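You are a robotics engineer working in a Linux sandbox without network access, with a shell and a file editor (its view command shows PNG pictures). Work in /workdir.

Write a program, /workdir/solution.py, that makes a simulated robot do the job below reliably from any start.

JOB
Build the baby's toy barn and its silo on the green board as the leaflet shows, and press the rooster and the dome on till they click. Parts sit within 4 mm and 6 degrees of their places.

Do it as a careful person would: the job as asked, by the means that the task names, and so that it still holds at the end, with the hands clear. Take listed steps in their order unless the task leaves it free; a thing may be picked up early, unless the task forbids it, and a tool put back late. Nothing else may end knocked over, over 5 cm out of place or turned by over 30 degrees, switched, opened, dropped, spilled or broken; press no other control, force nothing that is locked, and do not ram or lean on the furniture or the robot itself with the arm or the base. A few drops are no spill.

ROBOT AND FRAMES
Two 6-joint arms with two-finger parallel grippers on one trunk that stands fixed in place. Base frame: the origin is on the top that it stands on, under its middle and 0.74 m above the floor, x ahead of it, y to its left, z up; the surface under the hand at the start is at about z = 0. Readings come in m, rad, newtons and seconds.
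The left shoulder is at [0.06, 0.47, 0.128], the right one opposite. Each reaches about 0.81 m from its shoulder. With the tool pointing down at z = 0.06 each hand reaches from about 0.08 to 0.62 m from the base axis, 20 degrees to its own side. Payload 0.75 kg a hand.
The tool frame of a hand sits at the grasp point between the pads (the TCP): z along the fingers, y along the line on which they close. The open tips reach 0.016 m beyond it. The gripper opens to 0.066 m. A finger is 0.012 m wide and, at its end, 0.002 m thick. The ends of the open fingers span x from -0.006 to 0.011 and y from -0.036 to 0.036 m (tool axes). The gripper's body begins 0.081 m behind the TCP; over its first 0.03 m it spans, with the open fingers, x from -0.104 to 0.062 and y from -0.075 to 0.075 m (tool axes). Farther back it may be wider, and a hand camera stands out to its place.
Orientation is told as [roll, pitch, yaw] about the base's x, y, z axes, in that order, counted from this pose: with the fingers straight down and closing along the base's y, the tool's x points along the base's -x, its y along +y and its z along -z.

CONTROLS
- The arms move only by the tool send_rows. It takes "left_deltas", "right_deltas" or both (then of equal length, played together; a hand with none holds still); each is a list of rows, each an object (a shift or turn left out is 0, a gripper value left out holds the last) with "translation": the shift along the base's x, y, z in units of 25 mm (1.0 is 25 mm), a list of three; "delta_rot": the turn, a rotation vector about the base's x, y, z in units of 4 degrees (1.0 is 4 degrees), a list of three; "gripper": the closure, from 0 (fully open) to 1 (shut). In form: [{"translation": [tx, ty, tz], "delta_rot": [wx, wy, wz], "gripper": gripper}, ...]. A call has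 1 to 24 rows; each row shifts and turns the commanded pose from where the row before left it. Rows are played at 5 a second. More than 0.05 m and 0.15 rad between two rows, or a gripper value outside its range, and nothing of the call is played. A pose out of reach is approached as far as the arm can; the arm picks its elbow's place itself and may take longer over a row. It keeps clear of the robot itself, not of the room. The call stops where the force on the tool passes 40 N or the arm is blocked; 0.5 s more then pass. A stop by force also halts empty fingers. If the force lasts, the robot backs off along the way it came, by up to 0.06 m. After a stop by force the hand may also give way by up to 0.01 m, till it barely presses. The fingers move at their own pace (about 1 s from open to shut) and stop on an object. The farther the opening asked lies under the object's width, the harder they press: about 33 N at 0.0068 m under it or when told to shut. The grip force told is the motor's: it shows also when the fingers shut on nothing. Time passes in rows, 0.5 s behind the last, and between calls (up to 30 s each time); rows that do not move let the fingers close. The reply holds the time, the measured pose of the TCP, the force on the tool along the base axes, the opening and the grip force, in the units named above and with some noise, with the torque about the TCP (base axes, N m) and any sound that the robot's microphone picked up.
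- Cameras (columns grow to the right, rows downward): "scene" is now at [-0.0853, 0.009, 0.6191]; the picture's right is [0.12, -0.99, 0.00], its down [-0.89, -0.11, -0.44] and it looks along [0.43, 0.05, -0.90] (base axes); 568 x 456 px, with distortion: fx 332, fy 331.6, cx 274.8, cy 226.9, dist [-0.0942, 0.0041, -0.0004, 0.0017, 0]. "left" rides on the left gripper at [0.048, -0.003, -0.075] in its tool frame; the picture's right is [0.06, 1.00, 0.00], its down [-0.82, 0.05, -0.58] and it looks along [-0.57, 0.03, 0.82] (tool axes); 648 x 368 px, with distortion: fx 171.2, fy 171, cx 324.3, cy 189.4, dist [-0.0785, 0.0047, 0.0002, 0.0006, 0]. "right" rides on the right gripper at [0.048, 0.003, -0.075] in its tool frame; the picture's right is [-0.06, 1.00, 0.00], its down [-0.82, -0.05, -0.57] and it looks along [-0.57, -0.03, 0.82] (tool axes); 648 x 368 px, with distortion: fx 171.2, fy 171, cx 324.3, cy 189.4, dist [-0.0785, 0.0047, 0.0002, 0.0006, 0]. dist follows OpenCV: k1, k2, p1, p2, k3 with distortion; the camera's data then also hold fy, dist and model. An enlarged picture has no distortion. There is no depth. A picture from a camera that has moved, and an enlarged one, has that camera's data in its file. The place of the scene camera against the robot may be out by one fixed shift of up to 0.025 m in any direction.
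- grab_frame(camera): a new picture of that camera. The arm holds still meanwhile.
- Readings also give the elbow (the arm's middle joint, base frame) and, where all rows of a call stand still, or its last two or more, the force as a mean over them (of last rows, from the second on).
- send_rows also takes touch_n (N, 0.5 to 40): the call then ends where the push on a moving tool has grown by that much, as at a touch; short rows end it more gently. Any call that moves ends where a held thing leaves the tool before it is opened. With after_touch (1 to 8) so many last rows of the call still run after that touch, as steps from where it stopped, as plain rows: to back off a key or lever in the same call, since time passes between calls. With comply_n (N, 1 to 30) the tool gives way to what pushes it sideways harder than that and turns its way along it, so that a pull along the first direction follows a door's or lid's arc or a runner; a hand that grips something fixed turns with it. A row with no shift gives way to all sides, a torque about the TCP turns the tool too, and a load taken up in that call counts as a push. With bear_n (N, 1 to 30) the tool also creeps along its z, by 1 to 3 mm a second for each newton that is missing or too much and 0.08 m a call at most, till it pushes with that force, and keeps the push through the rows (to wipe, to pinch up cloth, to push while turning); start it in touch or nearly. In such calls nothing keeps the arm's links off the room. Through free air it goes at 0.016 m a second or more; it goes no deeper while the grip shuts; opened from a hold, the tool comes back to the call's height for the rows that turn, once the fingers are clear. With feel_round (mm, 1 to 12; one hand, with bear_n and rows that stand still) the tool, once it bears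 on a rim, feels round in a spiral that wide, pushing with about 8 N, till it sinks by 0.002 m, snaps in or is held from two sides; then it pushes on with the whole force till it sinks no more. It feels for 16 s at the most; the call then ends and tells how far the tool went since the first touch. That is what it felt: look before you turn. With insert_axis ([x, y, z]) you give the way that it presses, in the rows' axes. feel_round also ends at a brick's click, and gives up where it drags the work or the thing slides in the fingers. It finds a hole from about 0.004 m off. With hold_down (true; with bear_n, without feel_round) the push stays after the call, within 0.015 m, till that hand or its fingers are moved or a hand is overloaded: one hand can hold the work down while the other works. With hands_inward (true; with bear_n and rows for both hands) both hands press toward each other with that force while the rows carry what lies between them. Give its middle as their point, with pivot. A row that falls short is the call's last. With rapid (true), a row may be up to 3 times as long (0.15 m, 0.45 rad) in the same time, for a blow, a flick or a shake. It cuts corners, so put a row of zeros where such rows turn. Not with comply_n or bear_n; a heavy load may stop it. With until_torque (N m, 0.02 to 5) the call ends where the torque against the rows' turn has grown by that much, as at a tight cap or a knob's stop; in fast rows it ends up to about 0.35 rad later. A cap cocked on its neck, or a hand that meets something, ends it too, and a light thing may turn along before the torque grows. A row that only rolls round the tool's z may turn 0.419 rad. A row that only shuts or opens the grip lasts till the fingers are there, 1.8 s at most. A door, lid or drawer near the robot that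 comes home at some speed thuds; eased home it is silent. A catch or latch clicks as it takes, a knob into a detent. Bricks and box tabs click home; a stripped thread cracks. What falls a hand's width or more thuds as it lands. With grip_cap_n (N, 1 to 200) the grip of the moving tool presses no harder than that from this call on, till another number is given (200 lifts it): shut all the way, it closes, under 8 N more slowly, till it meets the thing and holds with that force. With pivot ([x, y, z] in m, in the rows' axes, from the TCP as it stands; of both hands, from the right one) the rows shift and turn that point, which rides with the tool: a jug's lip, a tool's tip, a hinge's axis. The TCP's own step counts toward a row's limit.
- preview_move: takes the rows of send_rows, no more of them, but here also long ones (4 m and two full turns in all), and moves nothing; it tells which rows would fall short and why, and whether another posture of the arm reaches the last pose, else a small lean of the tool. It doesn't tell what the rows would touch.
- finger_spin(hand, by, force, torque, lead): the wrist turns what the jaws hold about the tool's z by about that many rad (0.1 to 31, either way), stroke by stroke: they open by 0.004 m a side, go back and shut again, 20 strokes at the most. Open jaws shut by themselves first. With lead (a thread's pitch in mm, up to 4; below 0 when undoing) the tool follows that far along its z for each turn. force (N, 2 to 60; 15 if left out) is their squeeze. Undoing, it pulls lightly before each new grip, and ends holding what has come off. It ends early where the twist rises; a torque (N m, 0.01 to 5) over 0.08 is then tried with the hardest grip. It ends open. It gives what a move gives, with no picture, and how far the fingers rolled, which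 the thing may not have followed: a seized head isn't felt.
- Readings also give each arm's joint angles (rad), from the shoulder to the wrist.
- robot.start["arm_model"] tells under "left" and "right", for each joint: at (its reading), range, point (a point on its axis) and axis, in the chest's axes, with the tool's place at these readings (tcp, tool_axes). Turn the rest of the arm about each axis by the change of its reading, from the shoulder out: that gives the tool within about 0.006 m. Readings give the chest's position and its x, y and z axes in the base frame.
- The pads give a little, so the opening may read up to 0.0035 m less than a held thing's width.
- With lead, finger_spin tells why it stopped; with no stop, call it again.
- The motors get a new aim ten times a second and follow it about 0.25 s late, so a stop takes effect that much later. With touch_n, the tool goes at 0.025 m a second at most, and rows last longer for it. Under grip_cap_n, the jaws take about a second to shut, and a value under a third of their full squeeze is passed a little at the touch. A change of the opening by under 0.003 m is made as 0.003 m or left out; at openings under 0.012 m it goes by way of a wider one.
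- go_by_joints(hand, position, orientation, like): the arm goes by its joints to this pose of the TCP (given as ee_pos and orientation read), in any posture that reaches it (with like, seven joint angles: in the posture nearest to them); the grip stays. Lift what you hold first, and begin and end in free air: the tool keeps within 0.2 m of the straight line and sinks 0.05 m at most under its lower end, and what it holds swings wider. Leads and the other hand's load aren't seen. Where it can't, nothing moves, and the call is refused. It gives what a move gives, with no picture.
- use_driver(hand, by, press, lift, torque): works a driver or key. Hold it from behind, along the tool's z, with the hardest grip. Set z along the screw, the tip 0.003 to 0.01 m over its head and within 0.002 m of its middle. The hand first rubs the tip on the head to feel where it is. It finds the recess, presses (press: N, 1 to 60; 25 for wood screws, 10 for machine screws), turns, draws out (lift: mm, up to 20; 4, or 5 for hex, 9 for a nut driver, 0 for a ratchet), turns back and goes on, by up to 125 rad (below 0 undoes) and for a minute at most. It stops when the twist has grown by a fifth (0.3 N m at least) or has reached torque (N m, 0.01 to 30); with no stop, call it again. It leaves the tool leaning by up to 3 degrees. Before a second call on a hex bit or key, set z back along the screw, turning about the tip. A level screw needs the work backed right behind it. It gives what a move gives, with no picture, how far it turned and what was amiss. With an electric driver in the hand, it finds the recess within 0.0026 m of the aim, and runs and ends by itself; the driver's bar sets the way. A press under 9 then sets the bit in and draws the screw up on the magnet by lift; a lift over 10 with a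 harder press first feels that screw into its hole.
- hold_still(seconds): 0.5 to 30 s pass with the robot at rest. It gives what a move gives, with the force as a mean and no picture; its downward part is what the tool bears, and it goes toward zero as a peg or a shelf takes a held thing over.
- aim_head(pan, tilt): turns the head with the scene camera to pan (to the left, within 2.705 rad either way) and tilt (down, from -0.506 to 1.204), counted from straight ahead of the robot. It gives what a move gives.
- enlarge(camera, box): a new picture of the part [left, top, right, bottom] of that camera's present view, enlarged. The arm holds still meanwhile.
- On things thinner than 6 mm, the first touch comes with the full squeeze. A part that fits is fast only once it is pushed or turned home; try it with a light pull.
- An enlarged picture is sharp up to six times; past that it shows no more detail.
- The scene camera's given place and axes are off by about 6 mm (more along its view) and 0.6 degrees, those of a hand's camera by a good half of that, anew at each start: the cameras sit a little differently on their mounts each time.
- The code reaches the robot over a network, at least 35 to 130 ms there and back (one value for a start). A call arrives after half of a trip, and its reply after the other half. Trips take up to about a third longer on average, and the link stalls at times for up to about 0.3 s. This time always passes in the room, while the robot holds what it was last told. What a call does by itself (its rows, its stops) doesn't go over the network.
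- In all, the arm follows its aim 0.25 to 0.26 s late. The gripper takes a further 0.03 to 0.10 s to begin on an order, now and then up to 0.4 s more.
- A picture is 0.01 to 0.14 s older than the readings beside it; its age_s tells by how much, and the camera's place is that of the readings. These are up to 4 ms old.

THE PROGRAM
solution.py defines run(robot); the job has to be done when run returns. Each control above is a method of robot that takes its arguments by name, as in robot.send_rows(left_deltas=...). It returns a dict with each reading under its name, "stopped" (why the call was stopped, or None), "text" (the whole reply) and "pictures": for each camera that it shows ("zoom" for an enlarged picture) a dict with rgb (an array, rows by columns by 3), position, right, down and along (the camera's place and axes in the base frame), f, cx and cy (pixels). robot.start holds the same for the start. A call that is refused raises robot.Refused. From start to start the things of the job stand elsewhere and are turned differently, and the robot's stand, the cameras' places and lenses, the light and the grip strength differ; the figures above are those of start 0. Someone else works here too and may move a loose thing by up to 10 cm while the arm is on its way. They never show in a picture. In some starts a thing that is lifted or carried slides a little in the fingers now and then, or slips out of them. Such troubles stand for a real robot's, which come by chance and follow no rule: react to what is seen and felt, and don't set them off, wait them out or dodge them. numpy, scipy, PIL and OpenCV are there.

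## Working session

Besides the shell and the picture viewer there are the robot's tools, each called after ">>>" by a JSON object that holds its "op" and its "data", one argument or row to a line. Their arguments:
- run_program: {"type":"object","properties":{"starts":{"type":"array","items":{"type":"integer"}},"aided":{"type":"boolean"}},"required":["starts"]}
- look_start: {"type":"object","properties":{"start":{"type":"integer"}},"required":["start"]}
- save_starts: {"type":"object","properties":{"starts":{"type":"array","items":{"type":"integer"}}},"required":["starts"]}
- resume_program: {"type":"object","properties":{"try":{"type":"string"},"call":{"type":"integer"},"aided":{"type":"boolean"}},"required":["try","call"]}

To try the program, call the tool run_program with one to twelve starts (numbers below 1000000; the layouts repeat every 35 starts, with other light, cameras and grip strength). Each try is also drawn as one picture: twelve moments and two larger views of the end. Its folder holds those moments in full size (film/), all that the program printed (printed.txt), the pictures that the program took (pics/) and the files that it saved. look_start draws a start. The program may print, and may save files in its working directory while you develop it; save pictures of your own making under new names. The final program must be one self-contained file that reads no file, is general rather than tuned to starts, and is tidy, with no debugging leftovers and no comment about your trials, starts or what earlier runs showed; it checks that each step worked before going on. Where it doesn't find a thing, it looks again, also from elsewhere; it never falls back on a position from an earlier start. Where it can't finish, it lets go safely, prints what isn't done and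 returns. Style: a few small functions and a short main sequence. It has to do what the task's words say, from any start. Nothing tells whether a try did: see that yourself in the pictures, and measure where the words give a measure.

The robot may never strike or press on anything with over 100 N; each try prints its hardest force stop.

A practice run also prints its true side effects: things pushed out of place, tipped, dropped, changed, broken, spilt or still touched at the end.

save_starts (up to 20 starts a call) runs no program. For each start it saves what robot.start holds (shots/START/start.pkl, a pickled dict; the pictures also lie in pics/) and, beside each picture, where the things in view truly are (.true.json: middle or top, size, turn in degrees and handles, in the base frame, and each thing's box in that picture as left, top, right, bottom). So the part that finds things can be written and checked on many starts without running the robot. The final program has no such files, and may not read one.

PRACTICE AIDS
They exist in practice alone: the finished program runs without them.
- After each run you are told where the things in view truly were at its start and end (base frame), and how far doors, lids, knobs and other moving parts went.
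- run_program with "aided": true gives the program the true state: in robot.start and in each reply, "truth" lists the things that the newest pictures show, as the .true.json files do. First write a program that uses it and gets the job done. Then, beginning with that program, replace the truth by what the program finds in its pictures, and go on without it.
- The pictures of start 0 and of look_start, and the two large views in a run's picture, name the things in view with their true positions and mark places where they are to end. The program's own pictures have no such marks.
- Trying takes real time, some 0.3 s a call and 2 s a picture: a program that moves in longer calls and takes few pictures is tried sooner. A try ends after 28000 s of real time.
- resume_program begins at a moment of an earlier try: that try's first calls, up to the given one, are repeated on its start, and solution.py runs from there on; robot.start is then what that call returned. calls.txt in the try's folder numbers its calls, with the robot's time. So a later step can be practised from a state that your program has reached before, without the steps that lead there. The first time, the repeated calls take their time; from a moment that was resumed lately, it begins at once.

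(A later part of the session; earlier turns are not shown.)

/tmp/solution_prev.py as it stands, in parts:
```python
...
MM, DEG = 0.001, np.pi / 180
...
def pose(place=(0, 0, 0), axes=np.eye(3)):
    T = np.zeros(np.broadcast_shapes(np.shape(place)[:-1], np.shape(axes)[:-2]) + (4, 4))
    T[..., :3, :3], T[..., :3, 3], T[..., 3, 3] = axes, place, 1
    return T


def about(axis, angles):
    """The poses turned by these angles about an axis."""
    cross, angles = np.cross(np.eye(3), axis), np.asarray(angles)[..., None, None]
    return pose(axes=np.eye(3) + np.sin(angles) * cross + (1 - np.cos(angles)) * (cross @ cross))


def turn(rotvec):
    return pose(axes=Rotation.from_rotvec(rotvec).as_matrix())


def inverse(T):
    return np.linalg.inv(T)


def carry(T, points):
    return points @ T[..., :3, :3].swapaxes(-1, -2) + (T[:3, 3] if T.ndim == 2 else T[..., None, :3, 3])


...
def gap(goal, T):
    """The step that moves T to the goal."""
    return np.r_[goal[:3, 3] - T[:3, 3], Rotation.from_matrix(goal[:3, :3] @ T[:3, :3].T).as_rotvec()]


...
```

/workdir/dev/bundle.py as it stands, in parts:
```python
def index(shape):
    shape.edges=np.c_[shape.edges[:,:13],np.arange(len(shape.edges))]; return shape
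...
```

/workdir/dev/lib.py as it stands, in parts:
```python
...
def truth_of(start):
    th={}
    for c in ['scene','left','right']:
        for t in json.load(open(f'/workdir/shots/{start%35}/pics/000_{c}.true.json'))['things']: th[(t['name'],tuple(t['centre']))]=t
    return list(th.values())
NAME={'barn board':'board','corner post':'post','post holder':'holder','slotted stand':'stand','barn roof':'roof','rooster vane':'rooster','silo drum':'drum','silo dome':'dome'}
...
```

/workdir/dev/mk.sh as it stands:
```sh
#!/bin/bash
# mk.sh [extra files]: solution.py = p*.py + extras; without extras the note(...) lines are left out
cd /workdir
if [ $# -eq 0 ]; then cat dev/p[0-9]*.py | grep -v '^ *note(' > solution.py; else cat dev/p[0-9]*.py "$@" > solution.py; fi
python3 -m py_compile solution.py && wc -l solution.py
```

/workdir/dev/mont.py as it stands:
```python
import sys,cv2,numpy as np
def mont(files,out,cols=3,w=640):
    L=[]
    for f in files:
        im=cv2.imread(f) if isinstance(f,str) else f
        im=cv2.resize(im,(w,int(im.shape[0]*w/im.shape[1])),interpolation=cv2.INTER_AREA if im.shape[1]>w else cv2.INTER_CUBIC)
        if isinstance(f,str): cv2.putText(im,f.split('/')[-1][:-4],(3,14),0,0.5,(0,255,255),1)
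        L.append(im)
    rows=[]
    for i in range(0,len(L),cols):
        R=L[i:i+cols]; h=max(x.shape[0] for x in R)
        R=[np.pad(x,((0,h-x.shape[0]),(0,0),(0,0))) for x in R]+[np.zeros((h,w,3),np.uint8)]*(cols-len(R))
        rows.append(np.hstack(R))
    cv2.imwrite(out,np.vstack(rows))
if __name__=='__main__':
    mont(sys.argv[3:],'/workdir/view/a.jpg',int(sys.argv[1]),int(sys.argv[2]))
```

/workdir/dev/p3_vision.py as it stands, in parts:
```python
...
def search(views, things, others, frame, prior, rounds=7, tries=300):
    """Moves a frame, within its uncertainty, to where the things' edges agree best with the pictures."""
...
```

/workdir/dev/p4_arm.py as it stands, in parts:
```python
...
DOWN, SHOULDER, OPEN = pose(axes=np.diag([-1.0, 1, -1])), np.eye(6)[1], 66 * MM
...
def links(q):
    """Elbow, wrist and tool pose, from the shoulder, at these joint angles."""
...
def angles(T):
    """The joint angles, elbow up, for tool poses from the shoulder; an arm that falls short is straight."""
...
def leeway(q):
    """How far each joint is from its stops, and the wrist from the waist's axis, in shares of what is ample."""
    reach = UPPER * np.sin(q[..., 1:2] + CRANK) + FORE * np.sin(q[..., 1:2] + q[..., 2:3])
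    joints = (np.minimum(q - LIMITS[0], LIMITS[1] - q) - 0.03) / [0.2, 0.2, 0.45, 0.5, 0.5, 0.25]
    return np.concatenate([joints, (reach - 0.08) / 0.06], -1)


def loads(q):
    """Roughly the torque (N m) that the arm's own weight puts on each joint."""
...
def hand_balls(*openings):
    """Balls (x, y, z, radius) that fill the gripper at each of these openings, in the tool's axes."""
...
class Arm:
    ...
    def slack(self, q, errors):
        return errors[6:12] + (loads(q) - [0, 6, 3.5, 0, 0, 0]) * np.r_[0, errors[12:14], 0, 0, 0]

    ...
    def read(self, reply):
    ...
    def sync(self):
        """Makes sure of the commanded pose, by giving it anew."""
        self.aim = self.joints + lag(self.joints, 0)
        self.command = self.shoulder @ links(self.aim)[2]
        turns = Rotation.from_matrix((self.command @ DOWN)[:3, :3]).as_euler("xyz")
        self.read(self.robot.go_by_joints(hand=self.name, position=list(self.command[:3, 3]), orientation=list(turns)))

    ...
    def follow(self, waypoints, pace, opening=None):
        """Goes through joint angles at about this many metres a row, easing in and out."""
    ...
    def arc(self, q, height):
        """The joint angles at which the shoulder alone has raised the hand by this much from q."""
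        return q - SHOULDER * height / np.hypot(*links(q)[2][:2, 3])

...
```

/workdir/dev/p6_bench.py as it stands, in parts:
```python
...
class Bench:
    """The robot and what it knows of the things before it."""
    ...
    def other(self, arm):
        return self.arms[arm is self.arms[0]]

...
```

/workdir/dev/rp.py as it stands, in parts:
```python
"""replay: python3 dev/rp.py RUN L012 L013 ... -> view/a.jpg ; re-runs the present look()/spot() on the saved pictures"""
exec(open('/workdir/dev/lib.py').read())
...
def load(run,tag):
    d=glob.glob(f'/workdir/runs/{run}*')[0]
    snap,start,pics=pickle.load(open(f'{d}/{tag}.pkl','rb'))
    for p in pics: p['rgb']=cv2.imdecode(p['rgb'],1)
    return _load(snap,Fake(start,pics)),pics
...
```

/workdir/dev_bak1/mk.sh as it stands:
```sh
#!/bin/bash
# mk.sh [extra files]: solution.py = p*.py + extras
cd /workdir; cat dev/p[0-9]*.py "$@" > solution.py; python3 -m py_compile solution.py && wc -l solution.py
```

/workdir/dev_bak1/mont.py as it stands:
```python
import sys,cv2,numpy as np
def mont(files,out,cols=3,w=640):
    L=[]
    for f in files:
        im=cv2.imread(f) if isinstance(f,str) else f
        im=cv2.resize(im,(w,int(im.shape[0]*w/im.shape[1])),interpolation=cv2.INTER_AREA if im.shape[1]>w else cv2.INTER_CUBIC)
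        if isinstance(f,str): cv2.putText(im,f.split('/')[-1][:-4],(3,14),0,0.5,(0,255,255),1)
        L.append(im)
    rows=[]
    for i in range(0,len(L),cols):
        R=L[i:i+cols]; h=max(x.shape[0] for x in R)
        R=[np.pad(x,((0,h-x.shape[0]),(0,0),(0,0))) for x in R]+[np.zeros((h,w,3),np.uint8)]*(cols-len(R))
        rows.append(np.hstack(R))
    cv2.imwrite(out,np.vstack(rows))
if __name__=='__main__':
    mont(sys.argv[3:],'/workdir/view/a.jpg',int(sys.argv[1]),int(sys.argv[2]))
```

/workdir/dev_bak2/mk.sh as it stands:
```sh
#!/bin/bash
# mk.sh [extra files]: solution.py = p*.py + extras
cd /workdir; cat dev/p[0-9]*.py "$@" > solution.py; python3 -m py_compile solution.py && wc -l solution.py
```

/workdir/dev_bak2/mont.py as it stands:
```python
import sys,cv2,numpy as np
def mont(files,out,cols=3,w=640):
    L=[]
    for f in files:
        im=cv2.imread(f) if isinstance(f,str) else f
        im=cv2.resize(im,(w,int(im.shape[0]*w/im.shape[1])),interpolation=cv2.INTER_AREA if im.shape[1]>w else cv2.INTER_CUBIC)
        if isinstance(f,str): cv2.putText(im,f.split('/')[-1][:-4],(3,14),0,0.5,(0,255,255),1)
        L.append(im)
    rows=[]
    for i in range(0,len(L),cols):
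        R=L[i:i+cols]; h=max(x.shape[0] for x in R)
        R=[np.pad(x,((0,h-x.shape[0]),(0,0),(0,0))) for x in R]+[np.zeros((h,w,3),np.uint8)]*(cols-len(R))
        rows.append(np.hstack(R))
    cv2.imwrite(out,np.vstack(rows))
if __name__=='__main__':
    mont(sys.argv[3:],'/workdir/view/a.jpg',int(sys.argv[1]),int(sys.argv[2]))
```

View /workdir/runs/020_start1/film.png

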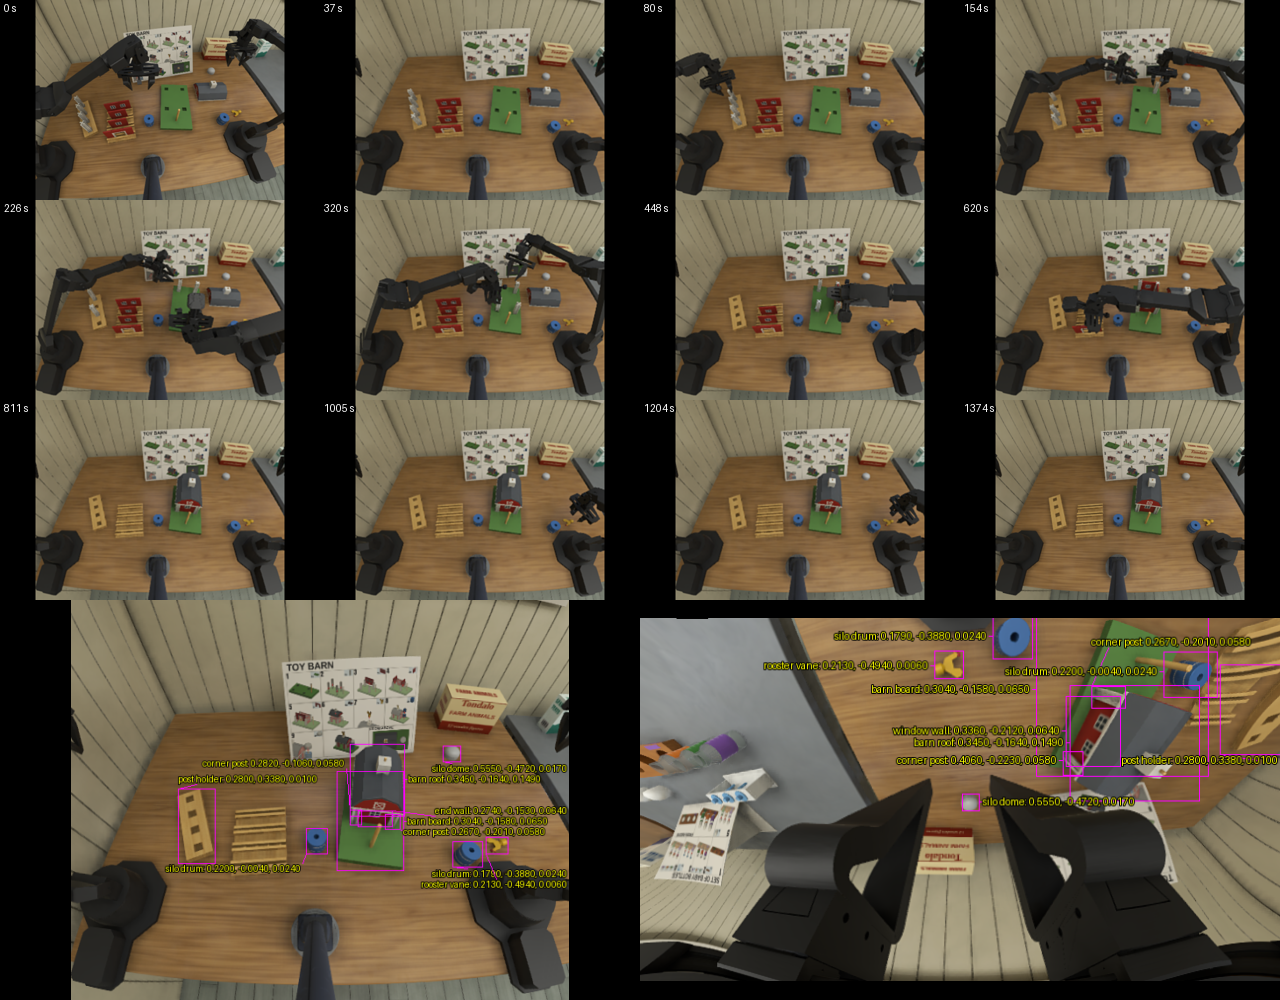

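```bash
cd /workdir; cat dev/lib.py | head -60; cat > /tmp/near.py <<'E'
import sys; sys.path.insert(0,'dev')
import json,glob,numpy as np
for s in range(35):
    th={}
    for f in glob.glob(f'shots/{s}/pics/*.true.json'):
        d=json.load(open(f)); d=d if isinstance(d,list) else d.get('things',d)
        for t in d:
            p=t.get('middle') or t.get('top'); th[(t['name'],round(p[0],2),round(p[1],2))]=(p,t.get('turn'))
    out=[]
    for (n,_,_),(p,tu) in th.items():
        for side in (1,-1):
            r=np.hypot(p[0]-.06,p[1]-.47*side)
            if r<0.21: out.append(f'{n} {side} r={r:.3f}')
    if out: print(s,out)
E
python3 /tmp/near.py
```

```text
import glob,pickle,json,sys,time
for _f in sorted(glob.glob('/workdir/dev/p[0-9]*.py')): exec(compile(open(_f).read(),_f,'exec'))
np.set_printoptions(precision=2,suppress=True,linewidth=200)
sys.path.insert(0,'/workdir/dev')
from mont import mont
def campose(p):
    A=np.c_[p['right'],p['down'],p['along']]; u,_,vt=np.linalg.svd(A); return pose(p['position'],u@vt)
def undist(p,f=None):
    if 'dist' not in p: return p
    K=np.array([[p['f'],0,p['cx']],[0,p['fy'],p['cy']],[0,0,1]]); K2=K.copy(); K2[1,1]=p['f']
    q=dict(p); q['rgb']=cv2.undistort(p['rgb'],K,np.array(p['dist']),None,K2); del q['dist']; return q
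def loadpic(path):
    p=json.load(open(path+'.json')); p['rgb']=cv2.imread(path+'.png')[...,::-1].copy(); return p
def overlay(view,things,others,scale=1.5):
    im=cv2.resize(view.rgb[...,::-1],None,fx=scale,fy=scale,interpolation=cv2.INTER_CUBIC)
    for t in traces_of([view],things,others):
        off,cl=t.offsets(3)
        for p,o,c in zip(t.pixels,off,cl):
            q=((p+0.5)*scale-0.5)*16
            cv2.circle(im,(int(q[0]),int(q[1])),14,(0,255,0) if c>0 and abs(o)<1.2 else (0,255,255) if c>0 else (255,0,255),-1,cv2.LINE_AA,4)
    return im
def st(d): return np.r_[d[:3]/MM,d[3:]/DEG]
def truth_of(start):
    th={}
    for c in ['scene','left','right']:
        for t in json.load(open(f'/workdir/shots/{start%35}/pics/000_{c}.true.json'))['things']: th[(t['name'],tuple(t['centre']))]=t
    return list(th.values())
NAME={'barn board':'board','corner post':'post','post holder':'holder','slotted stand':'stand','barn roof':'roof','rooster vane':'rooster','silo drum':'drum','silo dome':'dome'}
def true_frames(tr):
    out=[]
    for t in tr:
        n=NAME.get(t['name'],t['name'])
        if n not in SHAPES: continue
        T=pose(t['centre'])@turn(t['yaw']*DEG*Z)@turn(t['tilt']*DEG*X)@pose((0.0015 if n=='rooster' else 0,0,-t['size'][2]/2))
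        if not t['tilt']: T[2,3]=t['foot_top_z'][0]
        out.append(Frame(T,None,SHAPES[n],n))
    return out
def note(*a): passTraceback (most recent call last):
  File "/tmp/near.py", line 8, in <module>
    p=t.get('middle') or t.get('top'); th[(t['name'],round(p[0],2),round(p[1],2))]=(p,t.get('turn'))
                                                           ~^^^
TypeError: 'NoneType' object is not subscriptable
```

```bash
cd /workdir; cat > /tmp/near.py <<'E'
exec(open('/workdir/dev/lib.py').read())
for s in range(35):
    out=[]
    for t in truth_of(s):
        p=t['centre']
        for side in (1,-1):
            r=np.hypot(p[0]-.06,p[1]-.47*side)
            if r<0.2: out.append(f"{NAME.get(t['name'],t['name'])} {side} r={r:.3f} az={np.degrees(np.arctan2(p[1]-.47*side,p[0]-.06)):.0f} yaw={t['yaw']:.0f}")
    if out: print(s,out)
E
python3 /tmp/near.py
cat > dev/x_guard.py <<'E'

def run(robot):
    bench=Bench(robot); arm=bench.arms[1]
    arm.sync(); arm.follow([arm.arc(arm.joints,0.1),arm.home],36*MM,30*MM)
    def rows(poses):
        out=[]; C=arm.command
        for T in poses:
            s=gap(T,C); out.append({"translation":list(s[:3]/0.025),"delta_rot":list(s[3:]/(4*DEG))}); C=T
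        return out
    P=[pose((0.06+r,-0.47,0.01))@about(Z,90*DEG)@DOWN for r in np.arange(0.22,0.11,-0.01)]
    r=robot.preview_move(right_deltas=rows(P)); print(r.keys()); print(r['text'])
    P=[pose((0.06+r,-0.47,0.01))@about(Z,0*DEG)@DOWN for r in np.arange(0.22,0.07,-0.01)]
    r=robot.preview_move(right_deltas=rows(P)); print(r['text'])
E
dev/mk.sh dev/x_guard.py
```

```text
0 ['drum -1 r=0.158 az=32 yaw=-135']
1 ['drum -1 r=0.145 az=35 yaw=-167', 'rooster -1 r=0.155 az=-9 yaw=-166']
3 ['post 1 r=0.177 az=27 yaw=-84']
4 ['drum -1 r=0.141 az=49 yaw=-1']
5 ['post 1 r=0.164 az=20 yaw=-80', 'dome -1 r=0.152 az=74 yaw=59']
6 ['post 1 r=0.174 az=-59 yaw=-71', 'post 1 r=0.193 az=-43 yaw=-71', 'drum -1 r=0.182 az=5 yaw=-72', 'drum -1 r=0.194 az=96 yaw=-13', 'rooster -1 r=0.197 az=32 yaw=51', 'dome -1 r=0.189 az=-51 yaw=64']
7 ['post 1 r=0.195 az=36 yaw=-112', 'rooster -1 r=0.180 az=79 yaw=-153']
9 ['drum -1 r=0.185 az=22 yaw=179']
10 ['post 1 r=0.172 az=-28 yaw=-73', 'drum -1 r=0.146 az=86 yaw=49']
11 ['door wall 1 r=0.170 az=-36 yaw=-91', 'post 1 r=0.198 az=21 yaw=-96']
12 ['dome -1 r=0.169 az=6 yaw=43']
13 ['post 1 r=0.157 az=30 yaw=-86', 'drum -1 r=0.187 az=59 yaw=-42']
15 ['post 1 r=0.163 az=26 yaw=-98', 'drum -1 r=0.169 az=60 yaw=166']
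16 ['drum -1 r=0.158 az=92 yaw=-27', 'drum -1 r=0.155 az=21 yaw=-23']
17 ['dome -1 r=0.174 az=67 yaw=-69']
18 ['rooster -1 r=0.183 az=27 yaw=-125']
19 ['rooster -1 r=0.198 az=84 yaw=-8']
20 ['drum -1 r=0.184 az=53 yaw=-135']
21 ['rooster -1 r=0.139 az=6 yaw=-180']
22 ['dome -1 r=0.170 az=-32 yaw=-91']
23 ['rooster -1 r=0.188 az=15 yaw=144']
24 ['door wall 1 r=0.193 az=-31 yaw=-85', 'rooster -1 r=0.162 az=47 yaw=-170']
25 ['drum -1 r=0.163 az=-28 yaw=3', 'rooster -1 r=0.186 az=32 yaw=115']
26 ['post 1 r=0.139 az=-31 yaw=-121', 'post 1 r=0.195 az=-31 yaw=-121', 'rooster -1 r=0.151 az=-58 yaw=18']
27 ['drum -1 r=0.166 az=90 yaw=59', 'rooster -1 r=0.193 az=34 yaw=76']
28 ['dome -1 r=0.182 az=89 yaw=112']
29 ['dome -1 r=0.197 az=48 yaw=-96']
30 ['dome -1 r=0.136 az=54 yaw=15']
31 ['drum -1 r=0.171 az=-28 yaw=-48']
32 ['door wall 1 r=0.191 az=-26 yaw=-89', 'post 1 r=0.184 az=26 yaw=-87']
33 ['post 1 r=0.186 az=-35 yaw=-91']
34 ['drum -1 r=0.146 az=23 yaw=56']
1797 solution.py
```

>>> {"op": "run_program", "data": {
  "starts": [1],
  "aided": true
}}

```text
start 1: the program ran to its end; ended at 3 s after 4 calls; force stops 0; side effects: none; picture: runs/021_start1/film.png
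truly, at the start (base frame, m): barn board middle [0.304, -0.158, 0.065], turned 171.0 degrees; window wall middle [0.309, 0.152, 0.05], turned -85.0 degrees; end wall middle [0.259, 0.148, 0.05], turned -85.0 degrees; end wall middle [0.209, 0.144, 0.05], turned -85.0 degrees; door wall middle [0.159, 0.139, 0.05], turned -85.0 degrees; corner post middle [0.204, 0.302, 0.055], turned -66.0 degrees; corner post middle [0.256, 0.325, 0.055], turned -66.0 degrees; corner post middle [0.307, 0.347, 0.055], turned -66.0 degrees; corner post middle [0.358, 0.37, 0.055], turned -66.0 degrees; barn roof middle [0.38, -0.392, 0.049], turned -94.0 degrees; silo drum middle [0.22, -0.004, 0.024], turned -130.0 degrees; silo drum middle [0.179, -0.388, 0.024], turned -167.0 degrees; rooster vane middle [0.213, -0.494, 0.006], turned -166.0 degrees; silo dome middle [0.555, -0.472, 0.017], turned 41.0 degrees; slotted stand middle [0.234, 0.146, 0.011], turned -85.0 degrees; farm animals box middle [0.725, -0.57, 0.07], turned -97.0 degrees
truly, at the end (base frame, m): barn board middle [0.304, -0.158, 0.065], turned 171.0 degrees; window wall middle [0.309, 0.152, 0.05], turned -85.0 degrees; end wall middle [0.259, 0.148, 0.05], turned -85.0 degrees; end wall middle [0.209, 0.144, 0.05], turned -85.0 degrees; door wall middle [0.159, 0.139, 0.05], turned -85.0 degrees; corner post middle [0.204, 0.302, 0.055], turned -66.0 degrees; corner post middle [0.256, 0.325, 0.055], turned -66.0 degrees; corner post middle [0.307, 0.347, 0.055], turned -66.0 degrees; corner post middle [0.358, 0.37, 0.055], turned -66.0 degrees; barn roof middle [0.38, -0.392, 0.049], turned -94.0 degrees; silo drum middle [0.22, -0.004, 0.024], turned -130.0 degrees; silo drum middle [0.179, -0.388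, 0.024], turned -167.0 degrees; rooster vane middle [0.213, -0.494, 0.006], turned -166.0 degrees; silo dome middle [0.555, -0.472, 0.017], turned 41.0 degrees; slotted stand middle [0.234, 0.146, 0.011], turned -85.0 degrees; post holder middle [0.281, 0.336, 0.01], turned -66.0 degrees
dict_keys(['stopped', 'text', 'right hand would fall short', 'truth', 'pictures'])
right hand would fall short: row 5, 6, 7, 8, 9, 10, 11 (row 5: the arm would meet the robot's body; short by 0.005 m and 0.0 rad; no clear posture reaches the last pose from here)
right hand would fall short: row 7, 8, 9, 10, 11, 12, 13, 14, 15 (row 7: the arm would meet the robot's body; short by 0.005 m and 0.0 rad; no clear posture reaches the last pose from here)
```

```bash
cd /workdir; cat > dev/x_guard.py <<'E'

def run(robot):
    import pickle
    bench=Bench(robot); arm=bench.arms[1]
    rng=np.random.default_rng(int(abs(arm.joints).sum()*1e6))
    for a in bench.arms:
        a.sync(); a.follow([a.arc(a.joints,0.1),a.home],36*MM,36*MM)
    def rows(poses):
        out=[]; C=arm.command
        for T in poses:
            s=gap(T,C); out.append({"translation":list(s[:3]/0.025),"delta_rot":list(s[3:]/(4*DEG))}); C=T
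        return out
    log=[]
    while len(log)<900:
        r,az,z=rng.uniform([0.10,-1.1,0.0],[0.22,1.7,0.16 if rng.random()<0.4 else 0.04])
        lean=rng.uniform(0,0.9); d=rng.uniform(-np.pi,np.pi); yaw=rng.uniform(-2.6,2.6)
        T=pose((0.06,-0.47,0))@about(Z,az)@pose((r,0,z))@turn(lean*np.array([np.cos(d),np.sin(d),0]))@about(Z,yaw)@DOWN
        q=angles(inverse(arm.shoulder)@T)
        if leeway(q).min()<0: continue
        A=pose(np.array([np.cos(az),np.sin(az),0.5])*0.12)@T
        H=arm.shoulder@links(np.r_[q[0],arm.home[1:]])[2]
        try: rep=robot.preview_move(right_deltas=rows([H,A,T]))
        except robot.Refused as e: print(e); continue
        log.append((T,q,rep['text']))
    pickle.dump(log,open('guard.pkl','wb'))
E
dev/mk.sh dev/x_guard.py
```

```text
1809 solution.py
```

>>> {"op": "run_program", "data": {
  "starts": [1,2,4],
  "aided": true
}}

```text
start 1: the program ran to its end; ended at 113 s after 904 calls; force stops 0; side effects: none; picture: runs/022_start1/film.png
truly, at the start (base frame, m): barn board middle [0.304, -0.158, 0.065], turned 171.0 degrees; window wall middle [0.309, 0.152, 0.05], turned -85.0 degrees; end wall middle [0.259, 0.148, 0.05], turned -85.0 degrees; end wall middle [0.209, 0.144, 0.05], turned -85.0 degrees; door wall middle [0.159, 0.139, 0.05], turned -85.0 degrees; corner post middle [0.204, 0.302, 0.055], turned -66.0 degrees; corner post middle [0.256, 0.325, 0.055], turned -66.0 degrees; corner post middle [0.307, 0.347, 0.055], turned -66.0 degrees; corner post middle [0.358, 0.37, 0.055], turned -66.0 degrees; barn roof middle [0.38, -0.392, 0.049], turned -94.0 degrees; silo drum middle [0.22, -0.004, 0.024], turned -130.0 degrees; silo drum middle [0.179, -0.388, 0.024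], turned -167.0 degrees; rooster vane middle [0.213, -0.494, 0.006], turned -166.0 degrees; silo dome middle [0.555, -0.472, 0.017], turned 41.0 degrees; slotted stand middle [0.234, 0.146, 0.011], turned -85.0 degrees; farm animals box middle [0.725, -0.57, 0.07], turned -97.0 degrees
truly, at the end (base frame, m): barn board middle [0.304, -0.158, 0.065], turned 171.0 degrees; window wall middle [0.309, 0.152, 0.05], turned -85.0 degrees; end wall middle [0.259, 0.148, 0.05], turned -85.0 degrees; end wall middle [0.209, 0.144, 0.05], turned -85.0 degrees; door wall middle [0.159, 0.139, 0.05], turned -85.0 degrees; corner post middle [0.204, 0.302, 0.055], turned -66.0 degrees; corner post middle [0.256, 0.325, 0.055], turned -66.0 degrees; corner post middle [0.307, 0.347, 0.055], turned -66.0 degrees; corner post middle [0.358, 0.37, 0.055], turned -66.0 degrees; barn roof middle [0.38, -0.392, 0.049], turned -94.0 degrees; silo drum middle [0.22, -0.004, 0.024], turned -130.0 degrees; silo drum middle [0.179, -0.388, 0.024], turned -167.0 degrees; rooster vane middle [0.213, -0.494, 0.006], turned -166.0 degrees; silo dome middle [0.555, -0.472, 0.017], turned 41.0 degrees; post holder middle [0.281, 0.336, 0.01], turned -66.0 degrees

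start 2: the program ran to its end; ended at 55 s after 904 calls; force stops 0; side effects: none; picture: runs/022_start2/film.png
truly, at the start (base frame, m): barn board middle [0.263, -0.017, 0.065], turned 179.0 degrees; window wall middle [0.453, 0.163, 0.05], turned -93.0 degrees; end wall middle [0.403, 0.166, 0.05], turned -93.0 degrees; end wall middle [0.353, 0.168, 0.05], turned -93.0 degrees; door wall middle [0.303, 0.171, 0.05], turned -93.0 degrees; corner post middle [0.292, 0.38, 0.055], turned -108.0 degrees; corner post middle [0.345, 0.362, 0.055], turned -108.0 degrees; corner post middle [0.398, 0.345, 0.055], turned -108.0 degrees; corner post middle [0.451, 0.327, 0.055], turned -108.0 degrees; barn roof middle [0.443, -0.378, 0.049], turned -133.0 degrees; silo drum middle [0.195, -0.268, 0.024], turned 41.0 degrees; silo drum middle [0.268, -0.489, 0.024], turned 158.0 degrees; rooster vane middle [0.363, -0.164, 0.006], turned 119.0 degrees; silo dome middle [0.351, -0.579, 0.017], turned -95.0 degrees; slotted stand middle [0.378, 0.167, 0.011], turned -93.0 degrees; post holder middle [0.372, 0.353, 0.01], turned -108.0 degrees
truly, at the end (base frame, m): barn board middle [0.263, -0.017, 0.065], turned 179.0 degrees; window wall middle [0.453, 0.163, 0.05], turned -93.0 degrees; end wall middle [0.403, 0.166, 0.05], turned -93.0 degrees; end wall middle [0.353, 0.168, 0.05], turned -93.0 degrees; door wall middle [0.303, 0.171, 0.05], turned -93.0 degrees; corner post middle [0.292, 0.38, 0.055], turned -108.0 degrees; corner post middle [0.345, 0.362, 0.055], turned -108.0 degrees; corner post middle [0.398, 0.345, 0.055], turned -108.0 degrees; corner post middle [0.451, 0.327, 0.055], turned -108.0 degrees; barn roof middle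 [0.443, -0.378, 0.049], turned -133.0 degrees; silo drum middle [0.195, -0.268, 0.024], turned 41.0 degrees; silo drum middle [0.268, -0.489, 0.024], turned 158.0 degrees; rooster vane middle [0.363, -0.164, 0.006], turned 119.0 degrees; silo dome middle [0.351, -0.579, 0.017], turned -95.0 degrees; post holder middle [0.372, 0.353, 0.01], turned -108.0 degrees

start 4: the program ran to its end; ended at 58 s after 904 calls; force stops 0; side effects: none; picture: runs/022_start4/film.png
truly, at the start (base frame, m): barn board middle [0.296, -0.036, 0.065], turned 2.0 degrees; window wall middle [0.278, 0.246, 0.05], turned -65.0 degrees; end wall middle [0.232, 0.225, 0.05], turned -65.0 degrees; end wall middle [0.187, 0.204, 0.05], turned -65.0 degrees; door wall middle [0.142, 0.183, 0.05], turned -65.0 degrees; corner post middle [0.391, 0.412, 0.055], turned -121.0 degrees; corner post middle [0.439, 0.384, 0.055], turned -121.0 degrees; corner post middle [0.488, 0.355, 0.055], turned -121.0 degrees; corner post middle [0.536, 0.327, 0.055], turned -121.0 degrees; barn roof middle [0.37, -0.239, 0.049], turned -77.0 degrees; silo drum middle [0.2, -0.194, 0.024], turned 22.0 degrees; silo drum middle [0.153, -0.364, 0.024], turned -1.0 degrees; rooster vane middle [0.233, -0.282, 0.006], turned -39.0 degrees; silo dome middle [0.416, -0.443, 0.017], turned -53.0 degrees; slotted stand middle [0.21, 0.214, 0.011], turned -65.0 degrees; post holder middle [0.464, 0.369, 0.01], turned -121.0 degrees
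truly, at the end (base frame, m): barn board middle [0.296, -0.036, 0.065], turned 2.0 degrees; window wall middle [0.278, 0.246, 0.05], turned -65.0 degrees; end wall middle [0.232, 0.225, 0.05], turned -65.0 degrees; end wall middle [0.187, 0.204, 0.05], turned -65.0 degrees; door wall middle [0.142, 0.183, 0.05], turned -65.0 degrees; corner post middle [0.391, 0.412, 0.055], turned -121.0 degrees; corner post middle [0.439, 0.384, 0.055], turned -121.0 degrees; corner post middle [0.488, 0.355, 0.055], turned -121.0 degrees; corner post middle [0.536, 0.327, 0.055], turned -121.0 degrees; barn roof middle [0.37, -0.239, 0.049], turned -77.0 degrees; silo drum middle [0.2, -0.194, 0.024], turned 22.0 degrees; silo drum middle [0.153, -0.364, 0.024], turned -1.0 degrees; rooster vane middle [0.233, -0.282, 0.006], turned -39.0 degrees; silo dome middle [0.416, -0.443, 0.017], turned -53.0 degrees; post holder middle [0.464, 0.369, 0.01], turned -121.0 degrees; slotted stand middle [0.21, 0.214, 0.011], turned -65.0 degrees
```

```bash
cd /workdir; cat > dev/g1.py <<'E'
exec(open('/workdir/dev/lib.py').read())
import re,collections
D=sum([pickle.load(open(f'runs/022_start{s}/guard.pkl','rb')) for s in (1,2,4)],[])
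print(collections.Counter(re.sub(r'[0-9.]+ (m|rad)','N',t)[:150] for _,_,t in D).most_common(12))
Q=np.array([q for _,q,_ in D]); bad=np.array(['row 3:' in t and 'body' in t for _,_,t in D]); other=np.array([('row 1' in t or 'row 2' in t or ('row 3' in t and 'body' not in t)) for _,_,t in D])
short=np.array([float(re.search(r'short by ([0-9.]+)',t).group(1)) if 'short by' in t else 0 for _,_,t in D])
print(len(D),bad.sum(),other.sum())
pickle.dump((Q[~other],bad[~other],short[~other]),open('dev/guard.pkl','wb'))
import matplotlib; matplotlib.use('Agg'); import matplotlib.pyplot as plt
Q,bad,short=Q[~other],bad[~other],short[~other]
H=hand_balls(36*MM); P=carry(links(Q)[2],H[:,:3])+[0,0,.128]; R=H[:,3]
fig,ax=plt.subplots(1,3,figsize=(15,6))
rr=np.hypot(P[...,0],P[...,1])-R
ax[0].plot(rr[~bad].ravel(),P[~bad][...,2].ravel(),',',color='g'); ax[0].set_xlim(0,.16); ax[0].set_ylim(0,.35); ax[0].grid()
for a,(lo,hi) in zip(ax[1:],((0,.06),(.09,.17))):
    m=(P[...,2]>lo)&(P[...,2]<hi)&~bad[:,None]; s=(rr/(rr+R))[m]
    if lo>0: Pw=carry(about(Z,-Q[:,0]),P)
    else: Pw=P
    a.plot(Pw[m][:,0]*s,Pw[m][:,1]*s,',',color='g'); a.set_aspect('equal'); a.grid(); a.set_xlim(-.1,.2); a.set_ylim(-.2,.2)
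plt.tight_layout(); plt.savefig('view/a.jpg',dpi=80)
E
python3 dev/g1.py
```

```text
[('every row is in reach', 1641), ("right hand would fall short: row 3 (row 3: the arm would meet the robot's body; short by N and N; no clear posture reaches the last pose from here)", 552), ("right hand would fall short: row 3 (row 3: the arm would meet the robot's body; short by N and N; no clear posture reaches the last pose from here; it", 465), ('right hand would fall short: row 3 (row 3: joint 6 at its end (1 is at the shoulder); short by N and N; no clear posture reaches the last pose from he', 17), ('right hand would fall short: row 2, 3 (row 2: joint 6 at its end (1 is at the shoulder); short by N and N; no clear posture reaches the last pose from', 13), ('right hand would fall short: row 2, 3 (row 2: joint 6 at its end (1 is at the shoulder); short by N and N; another posture of the arm reaches the last', 5), ('right hand would fall short: row 3 (row 3: joint 6 at its end (1 is at the shoulder); short by N and N; another posture of the arm reaches the last po', 4), ("right hand would fall short: row 2 (row 2: the arm would meet the robot's body; short by N and N; another posture of the arm reaches the last pose)", 2), ("right hand would fall short: row 2, 3 (row 2: the arm would meet the robot's body; short by N and N; another posture of the arm reaches the last pose)", 1)]
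2700 1017 42Traceback (most recent call last):
  File "/workdir/dev/g1.py", line 9, in <module>
    import matplotlib; matplotlib.use('Agg'); import matplotlib.pyplot as plt
    ^^^^^^^^^^^^^^^^^
ModuleNotFoundError: No module named 'matplotlib'
```

```bash
cd /workdir; cat > dev/g2.py <<'E'
exec(open('/workdir/dev/lib.py').read())
Q,bad,short=pickle.load(open('dev/guard.pkl','rb'))
H=hand_balls(36*MM); P=carry(links(Q)[2],H[:,:3])+[0,0,.128]; R=H[:,3]
rr=np.hypot(P[...,0],P[...,1])-R
def plot(x,y,xl,yl,im=None,c=(0,140,0)):
    S=2000; W,Hh=int((xl[1]-xl[0])*S),int((yl[1]-yl[0])*S)
    if im is None:
        im=np.full((Hh,W,3),255,np.uint8)
        for g in np.arange(-.3,.4,.05):
            cv2.line(im,(int((g-xl[0])*S),0),(int((g-xl[0])*S),Hh),(200,200,200) if abs(g)>1e-6 else (0,0,0)); cv2.line(im,(0,int((yl[1]-g)*S)),(W,int((yl[1]-g)*S)),(200,200,200) if abs(g)>1e-6 else (0,0,0))
    u,v=((x-xl[0])*S).astype(int),((yl[1]-y)*S).astype(int); m=(u>=0)&(u<W)&(v>=0)&(v<Hh); im[v[m],u[m]]=c
    return im
a=plot(rr[~bad].ravel(),P[~bad][...,2].ravel(),(0,.2),(-.02,.33))
ims=[a]
for lo,hi in ((0,.03),(.09,.17)):
    m=(P[...,2]>lo)&(P[...,2]<hi)&~bad[:,None]; s=(rr/(rr+R))[m]
    Pw=carry(about(Z,-Q[:,0]),P) if lo>0 else P
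    ims.append(plot(Pw[m][:,0]*s,Pw[m][:,1]*s,(-.05,.2),(-.175,.175)))
cv2.imwrite('view/a.jpg',np.hstack([i[:699] for i in ims]))
E
python3 dev/g2.py
```

```text
(no output)
```

View /workdir/view/a.jpg

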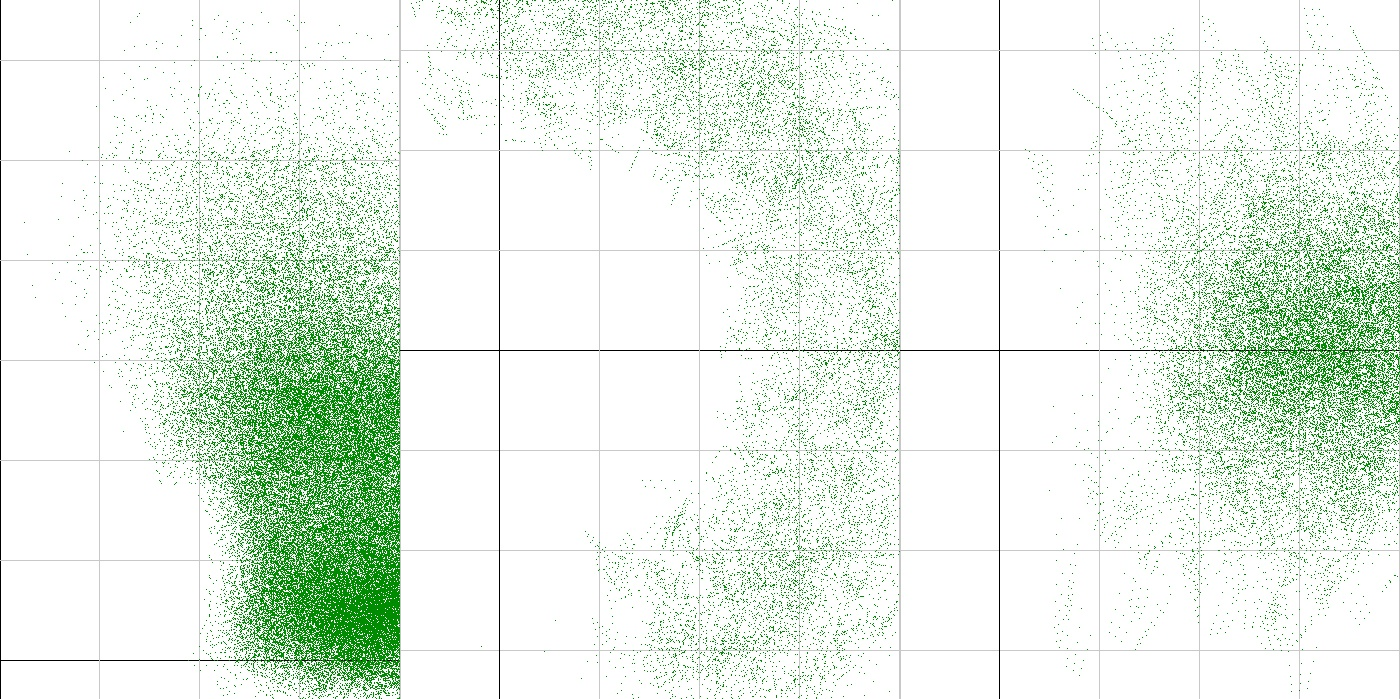

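```bash
cd /workdir; cat > dev/g3.py <<'E'
exec(open('/workdir/dev/lib.py').read())
from scipy.optimize import minimize
Q,bad,short=pickle.load(open('dev/guard.pkl','rb'))
T=pose((0,0,.128))@links(Q)[2]
def cyl(P,r,top,x0=0):   # signed distance to an upright cylinder
    a=np.hypot(P[...,0]-x0,P[...,1])-r; b=P[...,2]-top
    return np.where((a>0)&(b>0),np.hypot(a,b),np.maximum(a,b))
def report(name,d):
    print(name,'err',((d<0)!=bad).mean().round(3),'worst false ok %.1f'%(d[bad].max()*1000),'worst false bad %.1f'%(d[~bad].min()*1000))
def fit(name,f,x0):
    loss=lambda x:np.logaddexp(0,np.where(bad,1,-1)*f(x*MM)/0.002).mean()
    r=minimize(loss,np.array(x0,float),method='Powell',options=dict(maxiter=8,xtol=0.1)); print(r.x.round(1),r.fun); report(name,f(r.x*MM)); return r.x
H=hand_balls(36*MM); P=carry(T,H[:,:3]); R=H[:,3]
fit('mine',lambda x:(np.minimum(cyl(P,x[0],x[1]),cyl(P,x[2],x[3]))-R).min(1),[110,90,80,150])
def caps(x):
    B=np.array([[x[0],x[1]*s,x[2],x[3]] for s in (1,-1)]+[[x[4],x[5]*s,x[6],x[7]] for s in (1,0,-1)]+[[x[8],0,x[9],x[10]],[0,0,x[11],x[12]],[x[17],x[18],x[19],x[20]],[x[17],-x[18],x[19],x[20]]])
    P=carry(T,B[:,:3]); return (np.minimum(cyl(P,x[13],x[14]),cyl(P,x[15],x[16]))-B[:,3]).min(1)
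fit('caps',caps,[0,25,0,15, 0,45,-96,35, -70,-116,35, -140,45, 100,80,60,150, 0,30,-50,30])
E
python3 dev/g3.py
```

```text
[108.1  83.1  41.  152.7] 0.11127781077269694
mine err 0.044 worst false ok 11.7 worst false bad -13.9
[   3.5   13.7    3.9   14.8    0.2   24.9  -90.5   48.8  -99.3 -141.    48.  -140.    45.   108.    80.7   34.   153.1   -3.1    9.7  -37.4   33.5] 0.13354461093332928
caps err 0.047 worst false ok 16.2 worst false bad -17.4
```

```bash
cd /workdir; cat >> dev/g3.py <<'E'
def bx(P,lo,hi):
    d=np.maximum(np.array(lo)-P,P-np.array(hi)); return np.linalg.norm(np.maximum(d,0),axis=-1)+np.minimum(d.max(-1),0)
Pw=carry(about(Z,-Q[:,0]),P)
fit('margin',lambda x:(np.minimum(cyl(P,x[0],x[1],x[5]),cyl(P,x[2],x[3]))-R).min(1)-x[4],[100,75,35,145,8,0])
fit('box',lambda x:(np.minimum(np.minimum(bx(P,(-.2,-x[0],-1),(x[1],x[0],x[2])),bx(P,(-.2,-x[3],-1),(x[4],x[3],x[2]))),bx(Pw,(-.03,-x[5],0),(x[6],x[5],x[7])))-R).min(1)-x[8],[100,50,80,50,100,50,30,150,5])
d=(np.minimum(cyl(P,.108,.083),cyl(P,.041,.153))-R); i=d.argmin(1); dm=d.min(1)
for k in np.argsort(-dm*bad)[:12]: print('falseok %.1f'%(dm[k]*1000),H[i[k]]*1000,P[k,i[k]]*1000,Q[k],short[k])
for k in np.argsort(dm*~bad)[:12]: print('falsebad %.1f'%(dm[k]*1000),H[i[k]]*1000,P[k,i[k]]*1000,Q[k])
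E
sed -i "s/^fit('caps'/#fit('caps'/" dev/g3.py; python3 dev/g3.py
```

```text
[108.1  83.1  41.  152.7] 0.11127781077269694
mine err 0.044 worst false ok 11.7 worst false bad -13.9
[ 99.3  79.6  36.6 149.9   4.6   7.3] 0.10308429525646322
margin err 0.04 worst false ok 10.7 worst false bad -14.7
[ 87.5  57.8  80.7  56.6  94.5  71.3   3.7 149.5   7.2] 0.108665694895569
box err 0.046 worst false ok 9.5 worst false bad -10.1
falseok 11.8 [ -84.    0. -116.   32.] [  4.84  87.42 126.8 ] [ 0.83 -0.37  2.8   1.1   0.95  2.2 ] 0.004
falseok 11.5 [ 11.  42. -62.  19.] [137.07 -11.77  90.39] [-0.28 -0.42  2.7  -0.14  1.02  0.25] 0.006
falseok 11.3 [-14.  56. -96.  21.] [112.32 -80.71  94.1 ] [-0.48  0.1   2.54 -0.55  1.14 -0.94] 0.006
falseok 10.6 [ 11.  42. -62.  19.] [119.37  68.43  79.45] [ 0.92  0.08  2.54 -0.59  1.19 -0.61] 0.006
falseok 9.9 [ 11.  42. -62.  19.] [ 54.73  40.28 163.27] [-0.59 -0.76  2.76  0.63  1.56 -1.82] 0.008
falseok 8.6 [  9.65 -34.21 -42.    11.46] [105.15 -72.07  87.59] [-0.54 -0.52  2.7   0.16  0.98  0.24] 0.005
falseok 8.2 [-14. -56. -96.  21.] [123.27 -34.99 104.08] [-0.37 -0.18  2.64 -0.16  0.83  2.34] 0.004
falseok 8.0 [ 11.  42. -62.  19.] [110.79  73.27  93.71] [ 0.36 -0.2   2.59  0.04  1.04 -0.75] 0.004
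falseok 7.8 [-14. -56. -96.  21.] [118.72 -66.74  88.77] [-0.26  0.19  2.54 -0.64  1.17  2.61] 0.01
falseok 7.8 [-14.  56. -96.  21.] [104.29 -79.51 100.09] [-0.59 -0.12  2.61  0.23  0.88 -2.44] 0.007
falseok 7.3 [-14. -56. -96.  21.] [113.71  42.71 107.84] [ 0.29 -0.32  2.69 -0.17  0.73  2.3 ] 0.004
falseok 7.2 [-14. -56. -96.  21.] [114.91 -61.54 100.13] [-0.47 -0.35  2.72 -0.25  0.55  2.22] 0.004
falsebad -13.8 [ 6.85 19.26 15.    1.18] [ 68.72 -66.16  -0.02] [-0.65  0.17  2.48 -0.15  1.3   0.38]
falsebad -8.8 [ 11. -42. -62.  19.] [76.09 90.43 82.11] [ 1.3  -0.53  2.83 -0.65  0.76  2.05]
falsebad -7.3 [ 11. -42. -62.  19.] [ 39.13 113.13  80.8 ] [ 1.   -0.13  2.62  0.29  1.    1.03]
falsebad -6.9 [ 6.85 19.26 15.    1.18] [45.84 91.48 15.73] [ 1.    0.14  2.44 -0.01  1.31 -0.55]
falsebad -6.5 [ 50.   0. -80.  15.] [52.72 95.45 91.41] [ 1.22 -0.39  2.76  0.03  0.74 -0.43]
falsebad -6.4 [-14. -56. -96.  21.] [ 31.84 111.84  95.03] [ 1.37 -0.28  2.73 -0.51  0.75  2.69]
falsebad -6.2 [ 11. -42. -62.  19.] [ 67.93 -99.88  79.41] [-1.02 -0.42  2.74  0.04  0.72  1.35]
falsebad -6.1 [-14. -56. -96.  21.] [ 28.41 119.02  87.1 ] [ 1.46 -0.3   2.76 -0.39  0.51  2.22]
falsebad -6.0 [  6.85 -19.26  15.     1.18] [ 21.45 100.91   4.91] [ 1.76  0.12  2.51 -0.14  1.2   0.65]
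falsebad -5.7 [ 50.   0. -80.  15.] [76.41 79.99 91.88] [ 0.34 -0.05  2.69  0.67  1.09 -0.74]
falsebad -5.6 [ -84.    0. -116.   32.] [ 90.79 -65.63 109.09] [-0.26  0.04  2.64 -0.86  0.96 -2.38]
falsebad -5.5 [  6.85 -19.26  15.     1.18] [34.92 97.58 30.44] [ 1.48 -0.02  2.49 -0.1   1.28  1.  ]
```

```bash
cd /workdir; cat dev/rp.py | head -30; cat > dev/g4.py <<'E'
exec(open('/workdir/dev/lib.py').read())
from scipy.optimize import minimize
Ts={0:[],1:[]};bad=[]
for s in (1,2,4):
    out=pickle.loads(pickle.load(open(sorted(glob.glob(f'runs/020_start{s}/ck*.pkl'))[-1],'rb'))['bench'])
    d=[d for n,d in out if n=='Arm' and d['name'][1]=='right'][0]; e=d['errors'][1]; print(e[:3]*1000,e[3:6]/DEG,e[6:14]*1000,e[14:17]*1000,e[17:]/DEG)
    a=object.__new__(Arm); a.errors=e; a.shoulder=pose((0,0,.128))
    for _,q,t in pickle.load(open(f'runs/022_start{s}/guard.pkl','rb')):
        if 'row 2' in t or 'joint 6' in t: continue
        bad.append('row 3' in t); Ts[0].append(a.shoulder@links(q)[2]); Ts[1].append(a.shoulder@links(q+a.slack(q,e))[2])
bad=np.array(bad)
src=open('dev/g3.py').read(); exec(src[src.index('def cyl'):src.index('H=hand')])
for k in (0,1):
    H=hand_balls(36*MM); P=carry(np.array(Ts[k]),H[:,:3]); R=H[:,3]
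    fit('margin',lambda x:(np.minimum(cyl(P,x[0],x[1],x[5]),cyl(P,x[2],x[3]))-R).min(1)-x[4],[100,75,35,145,8,0])
E
python3 dev/g4.py
```

```text
"""replay: python3 dev/rp.py RUN L012 L013 ... -> view/a.jpg ; re-runs the present look()/spot() on the saved pictures"""
exec(open('/workdir/dev/lib.py').read())
_src=open('/workdir/dev/x_debug.py').read()
class Spy: pass
exec(_src[_src.index('def _save(b):'):_src.index('def _lens(r)')])
class Fake:
    def __init__(s,start,pics): s.start=start; s.pics=pics; s.i=0
    def enlarge(s,camera,box):
        p=s.pics[min(s.i,len(s.pics)-1)]; s.i+=1; return {'pictures':{'zoom':p}}
def load(run,tag):
    d=glob.glob(f'/workdir/runs/{run}*')[0]
    snap,start,pics=pickle.load(open(f'{d}/{tag}.pkl','rb'))
    for p in pics: p['rgb']=cv2.imdecode(p['rgb'],1)
    return _load(snap,Fake(start,pics)),pics
def replay(run,tag,scale=1,draw=True):
    b,pics=load(run,tag)
    if tag[0]=='L':
        arm,fs,cs,points=b.args; loose={f:c*scale for f,c in zip(fs,cs)}; before={f:f.T.copy() for f in (arm.hand,*fs)}
        views=b.look(arm,loose,points); things=b.on(*fs)
        print(tag,'hand',st(gap(arm.hand.T,before[arm.hand])),*[f'{f.name}{st(gap(f.T,before[f]))}'+'%.2f/%d'%support(views,f,b.screens()) for f in fs])
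    else:
        things,arm,cam=b.args; b.robot.i=1; wide=View(pics[0],cam); ok=b.spot(things,wide,arm)
        print(tag,things[0].name,ok,things[0].place*1000); p=pics[min(b.robot.i,len(pics))-1]
        views=[wide,View(p,arm.camera if arm else Frame(b.level@camera_pose(p)))] if len(pics)>1 else [wide]
    ims=[overlay(v,things,b.screens(),1) if draw else v.rgb[...,::-1] for v in views]; h=max(i.shape[0] for i in ims)
    im=np.hstack([np.pad(i,((0,h-i.shape[0]),(0,0),(0,0))) for i in ims]); cv2.putText(im,tag,(3,16),0,.6,(0,255,255),1)
    return im
if __name__=='__main__':
    np.set_printoptions(precision=1)
    mont([replay(sys.argv[1],t) for t in sys.argv[2:]],'/workdir/view/a.jpg',2,800)
[ 6.7  -8.78  0.5 ] [ 0.09  0.38 -0.01] [ -4.62  -3.75  -3.65   0.32  28.06 -11.55  -0.26  -0.38] [0.57 0.32 4.88] [-0.07 -1.41 -0.01]
[-2.11 12.35  1.22] [-0.2   0.03  0.02] [ 14.04  -2.42   2.29 -44.16   6.42  19.89   0.05  -0.69] [0.18 0.19 1.57] [0.08 0.18 0.25]
[-5.55 10.36 -0.51] [-0.11 -0.18  0.02] [  9.71   2.23  -1.11 -41.21 -11.32  42.41   0.31  -0.3 ] [ 0.68 -0.07  0.02] [0.17 0.47 0.53]
[ 99.3  79.6  36.6 149.9   4.6   7.3] 0.10308429525646322
margin err 0.04 worst false ok 10.7 worst false bad -14.7
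[ 96.4  79.7  48.5 127.1   6.4   7.7] 0.11479362005488566
margin err 0.044 worst false ok 13.7 worst false bad -16.6
```

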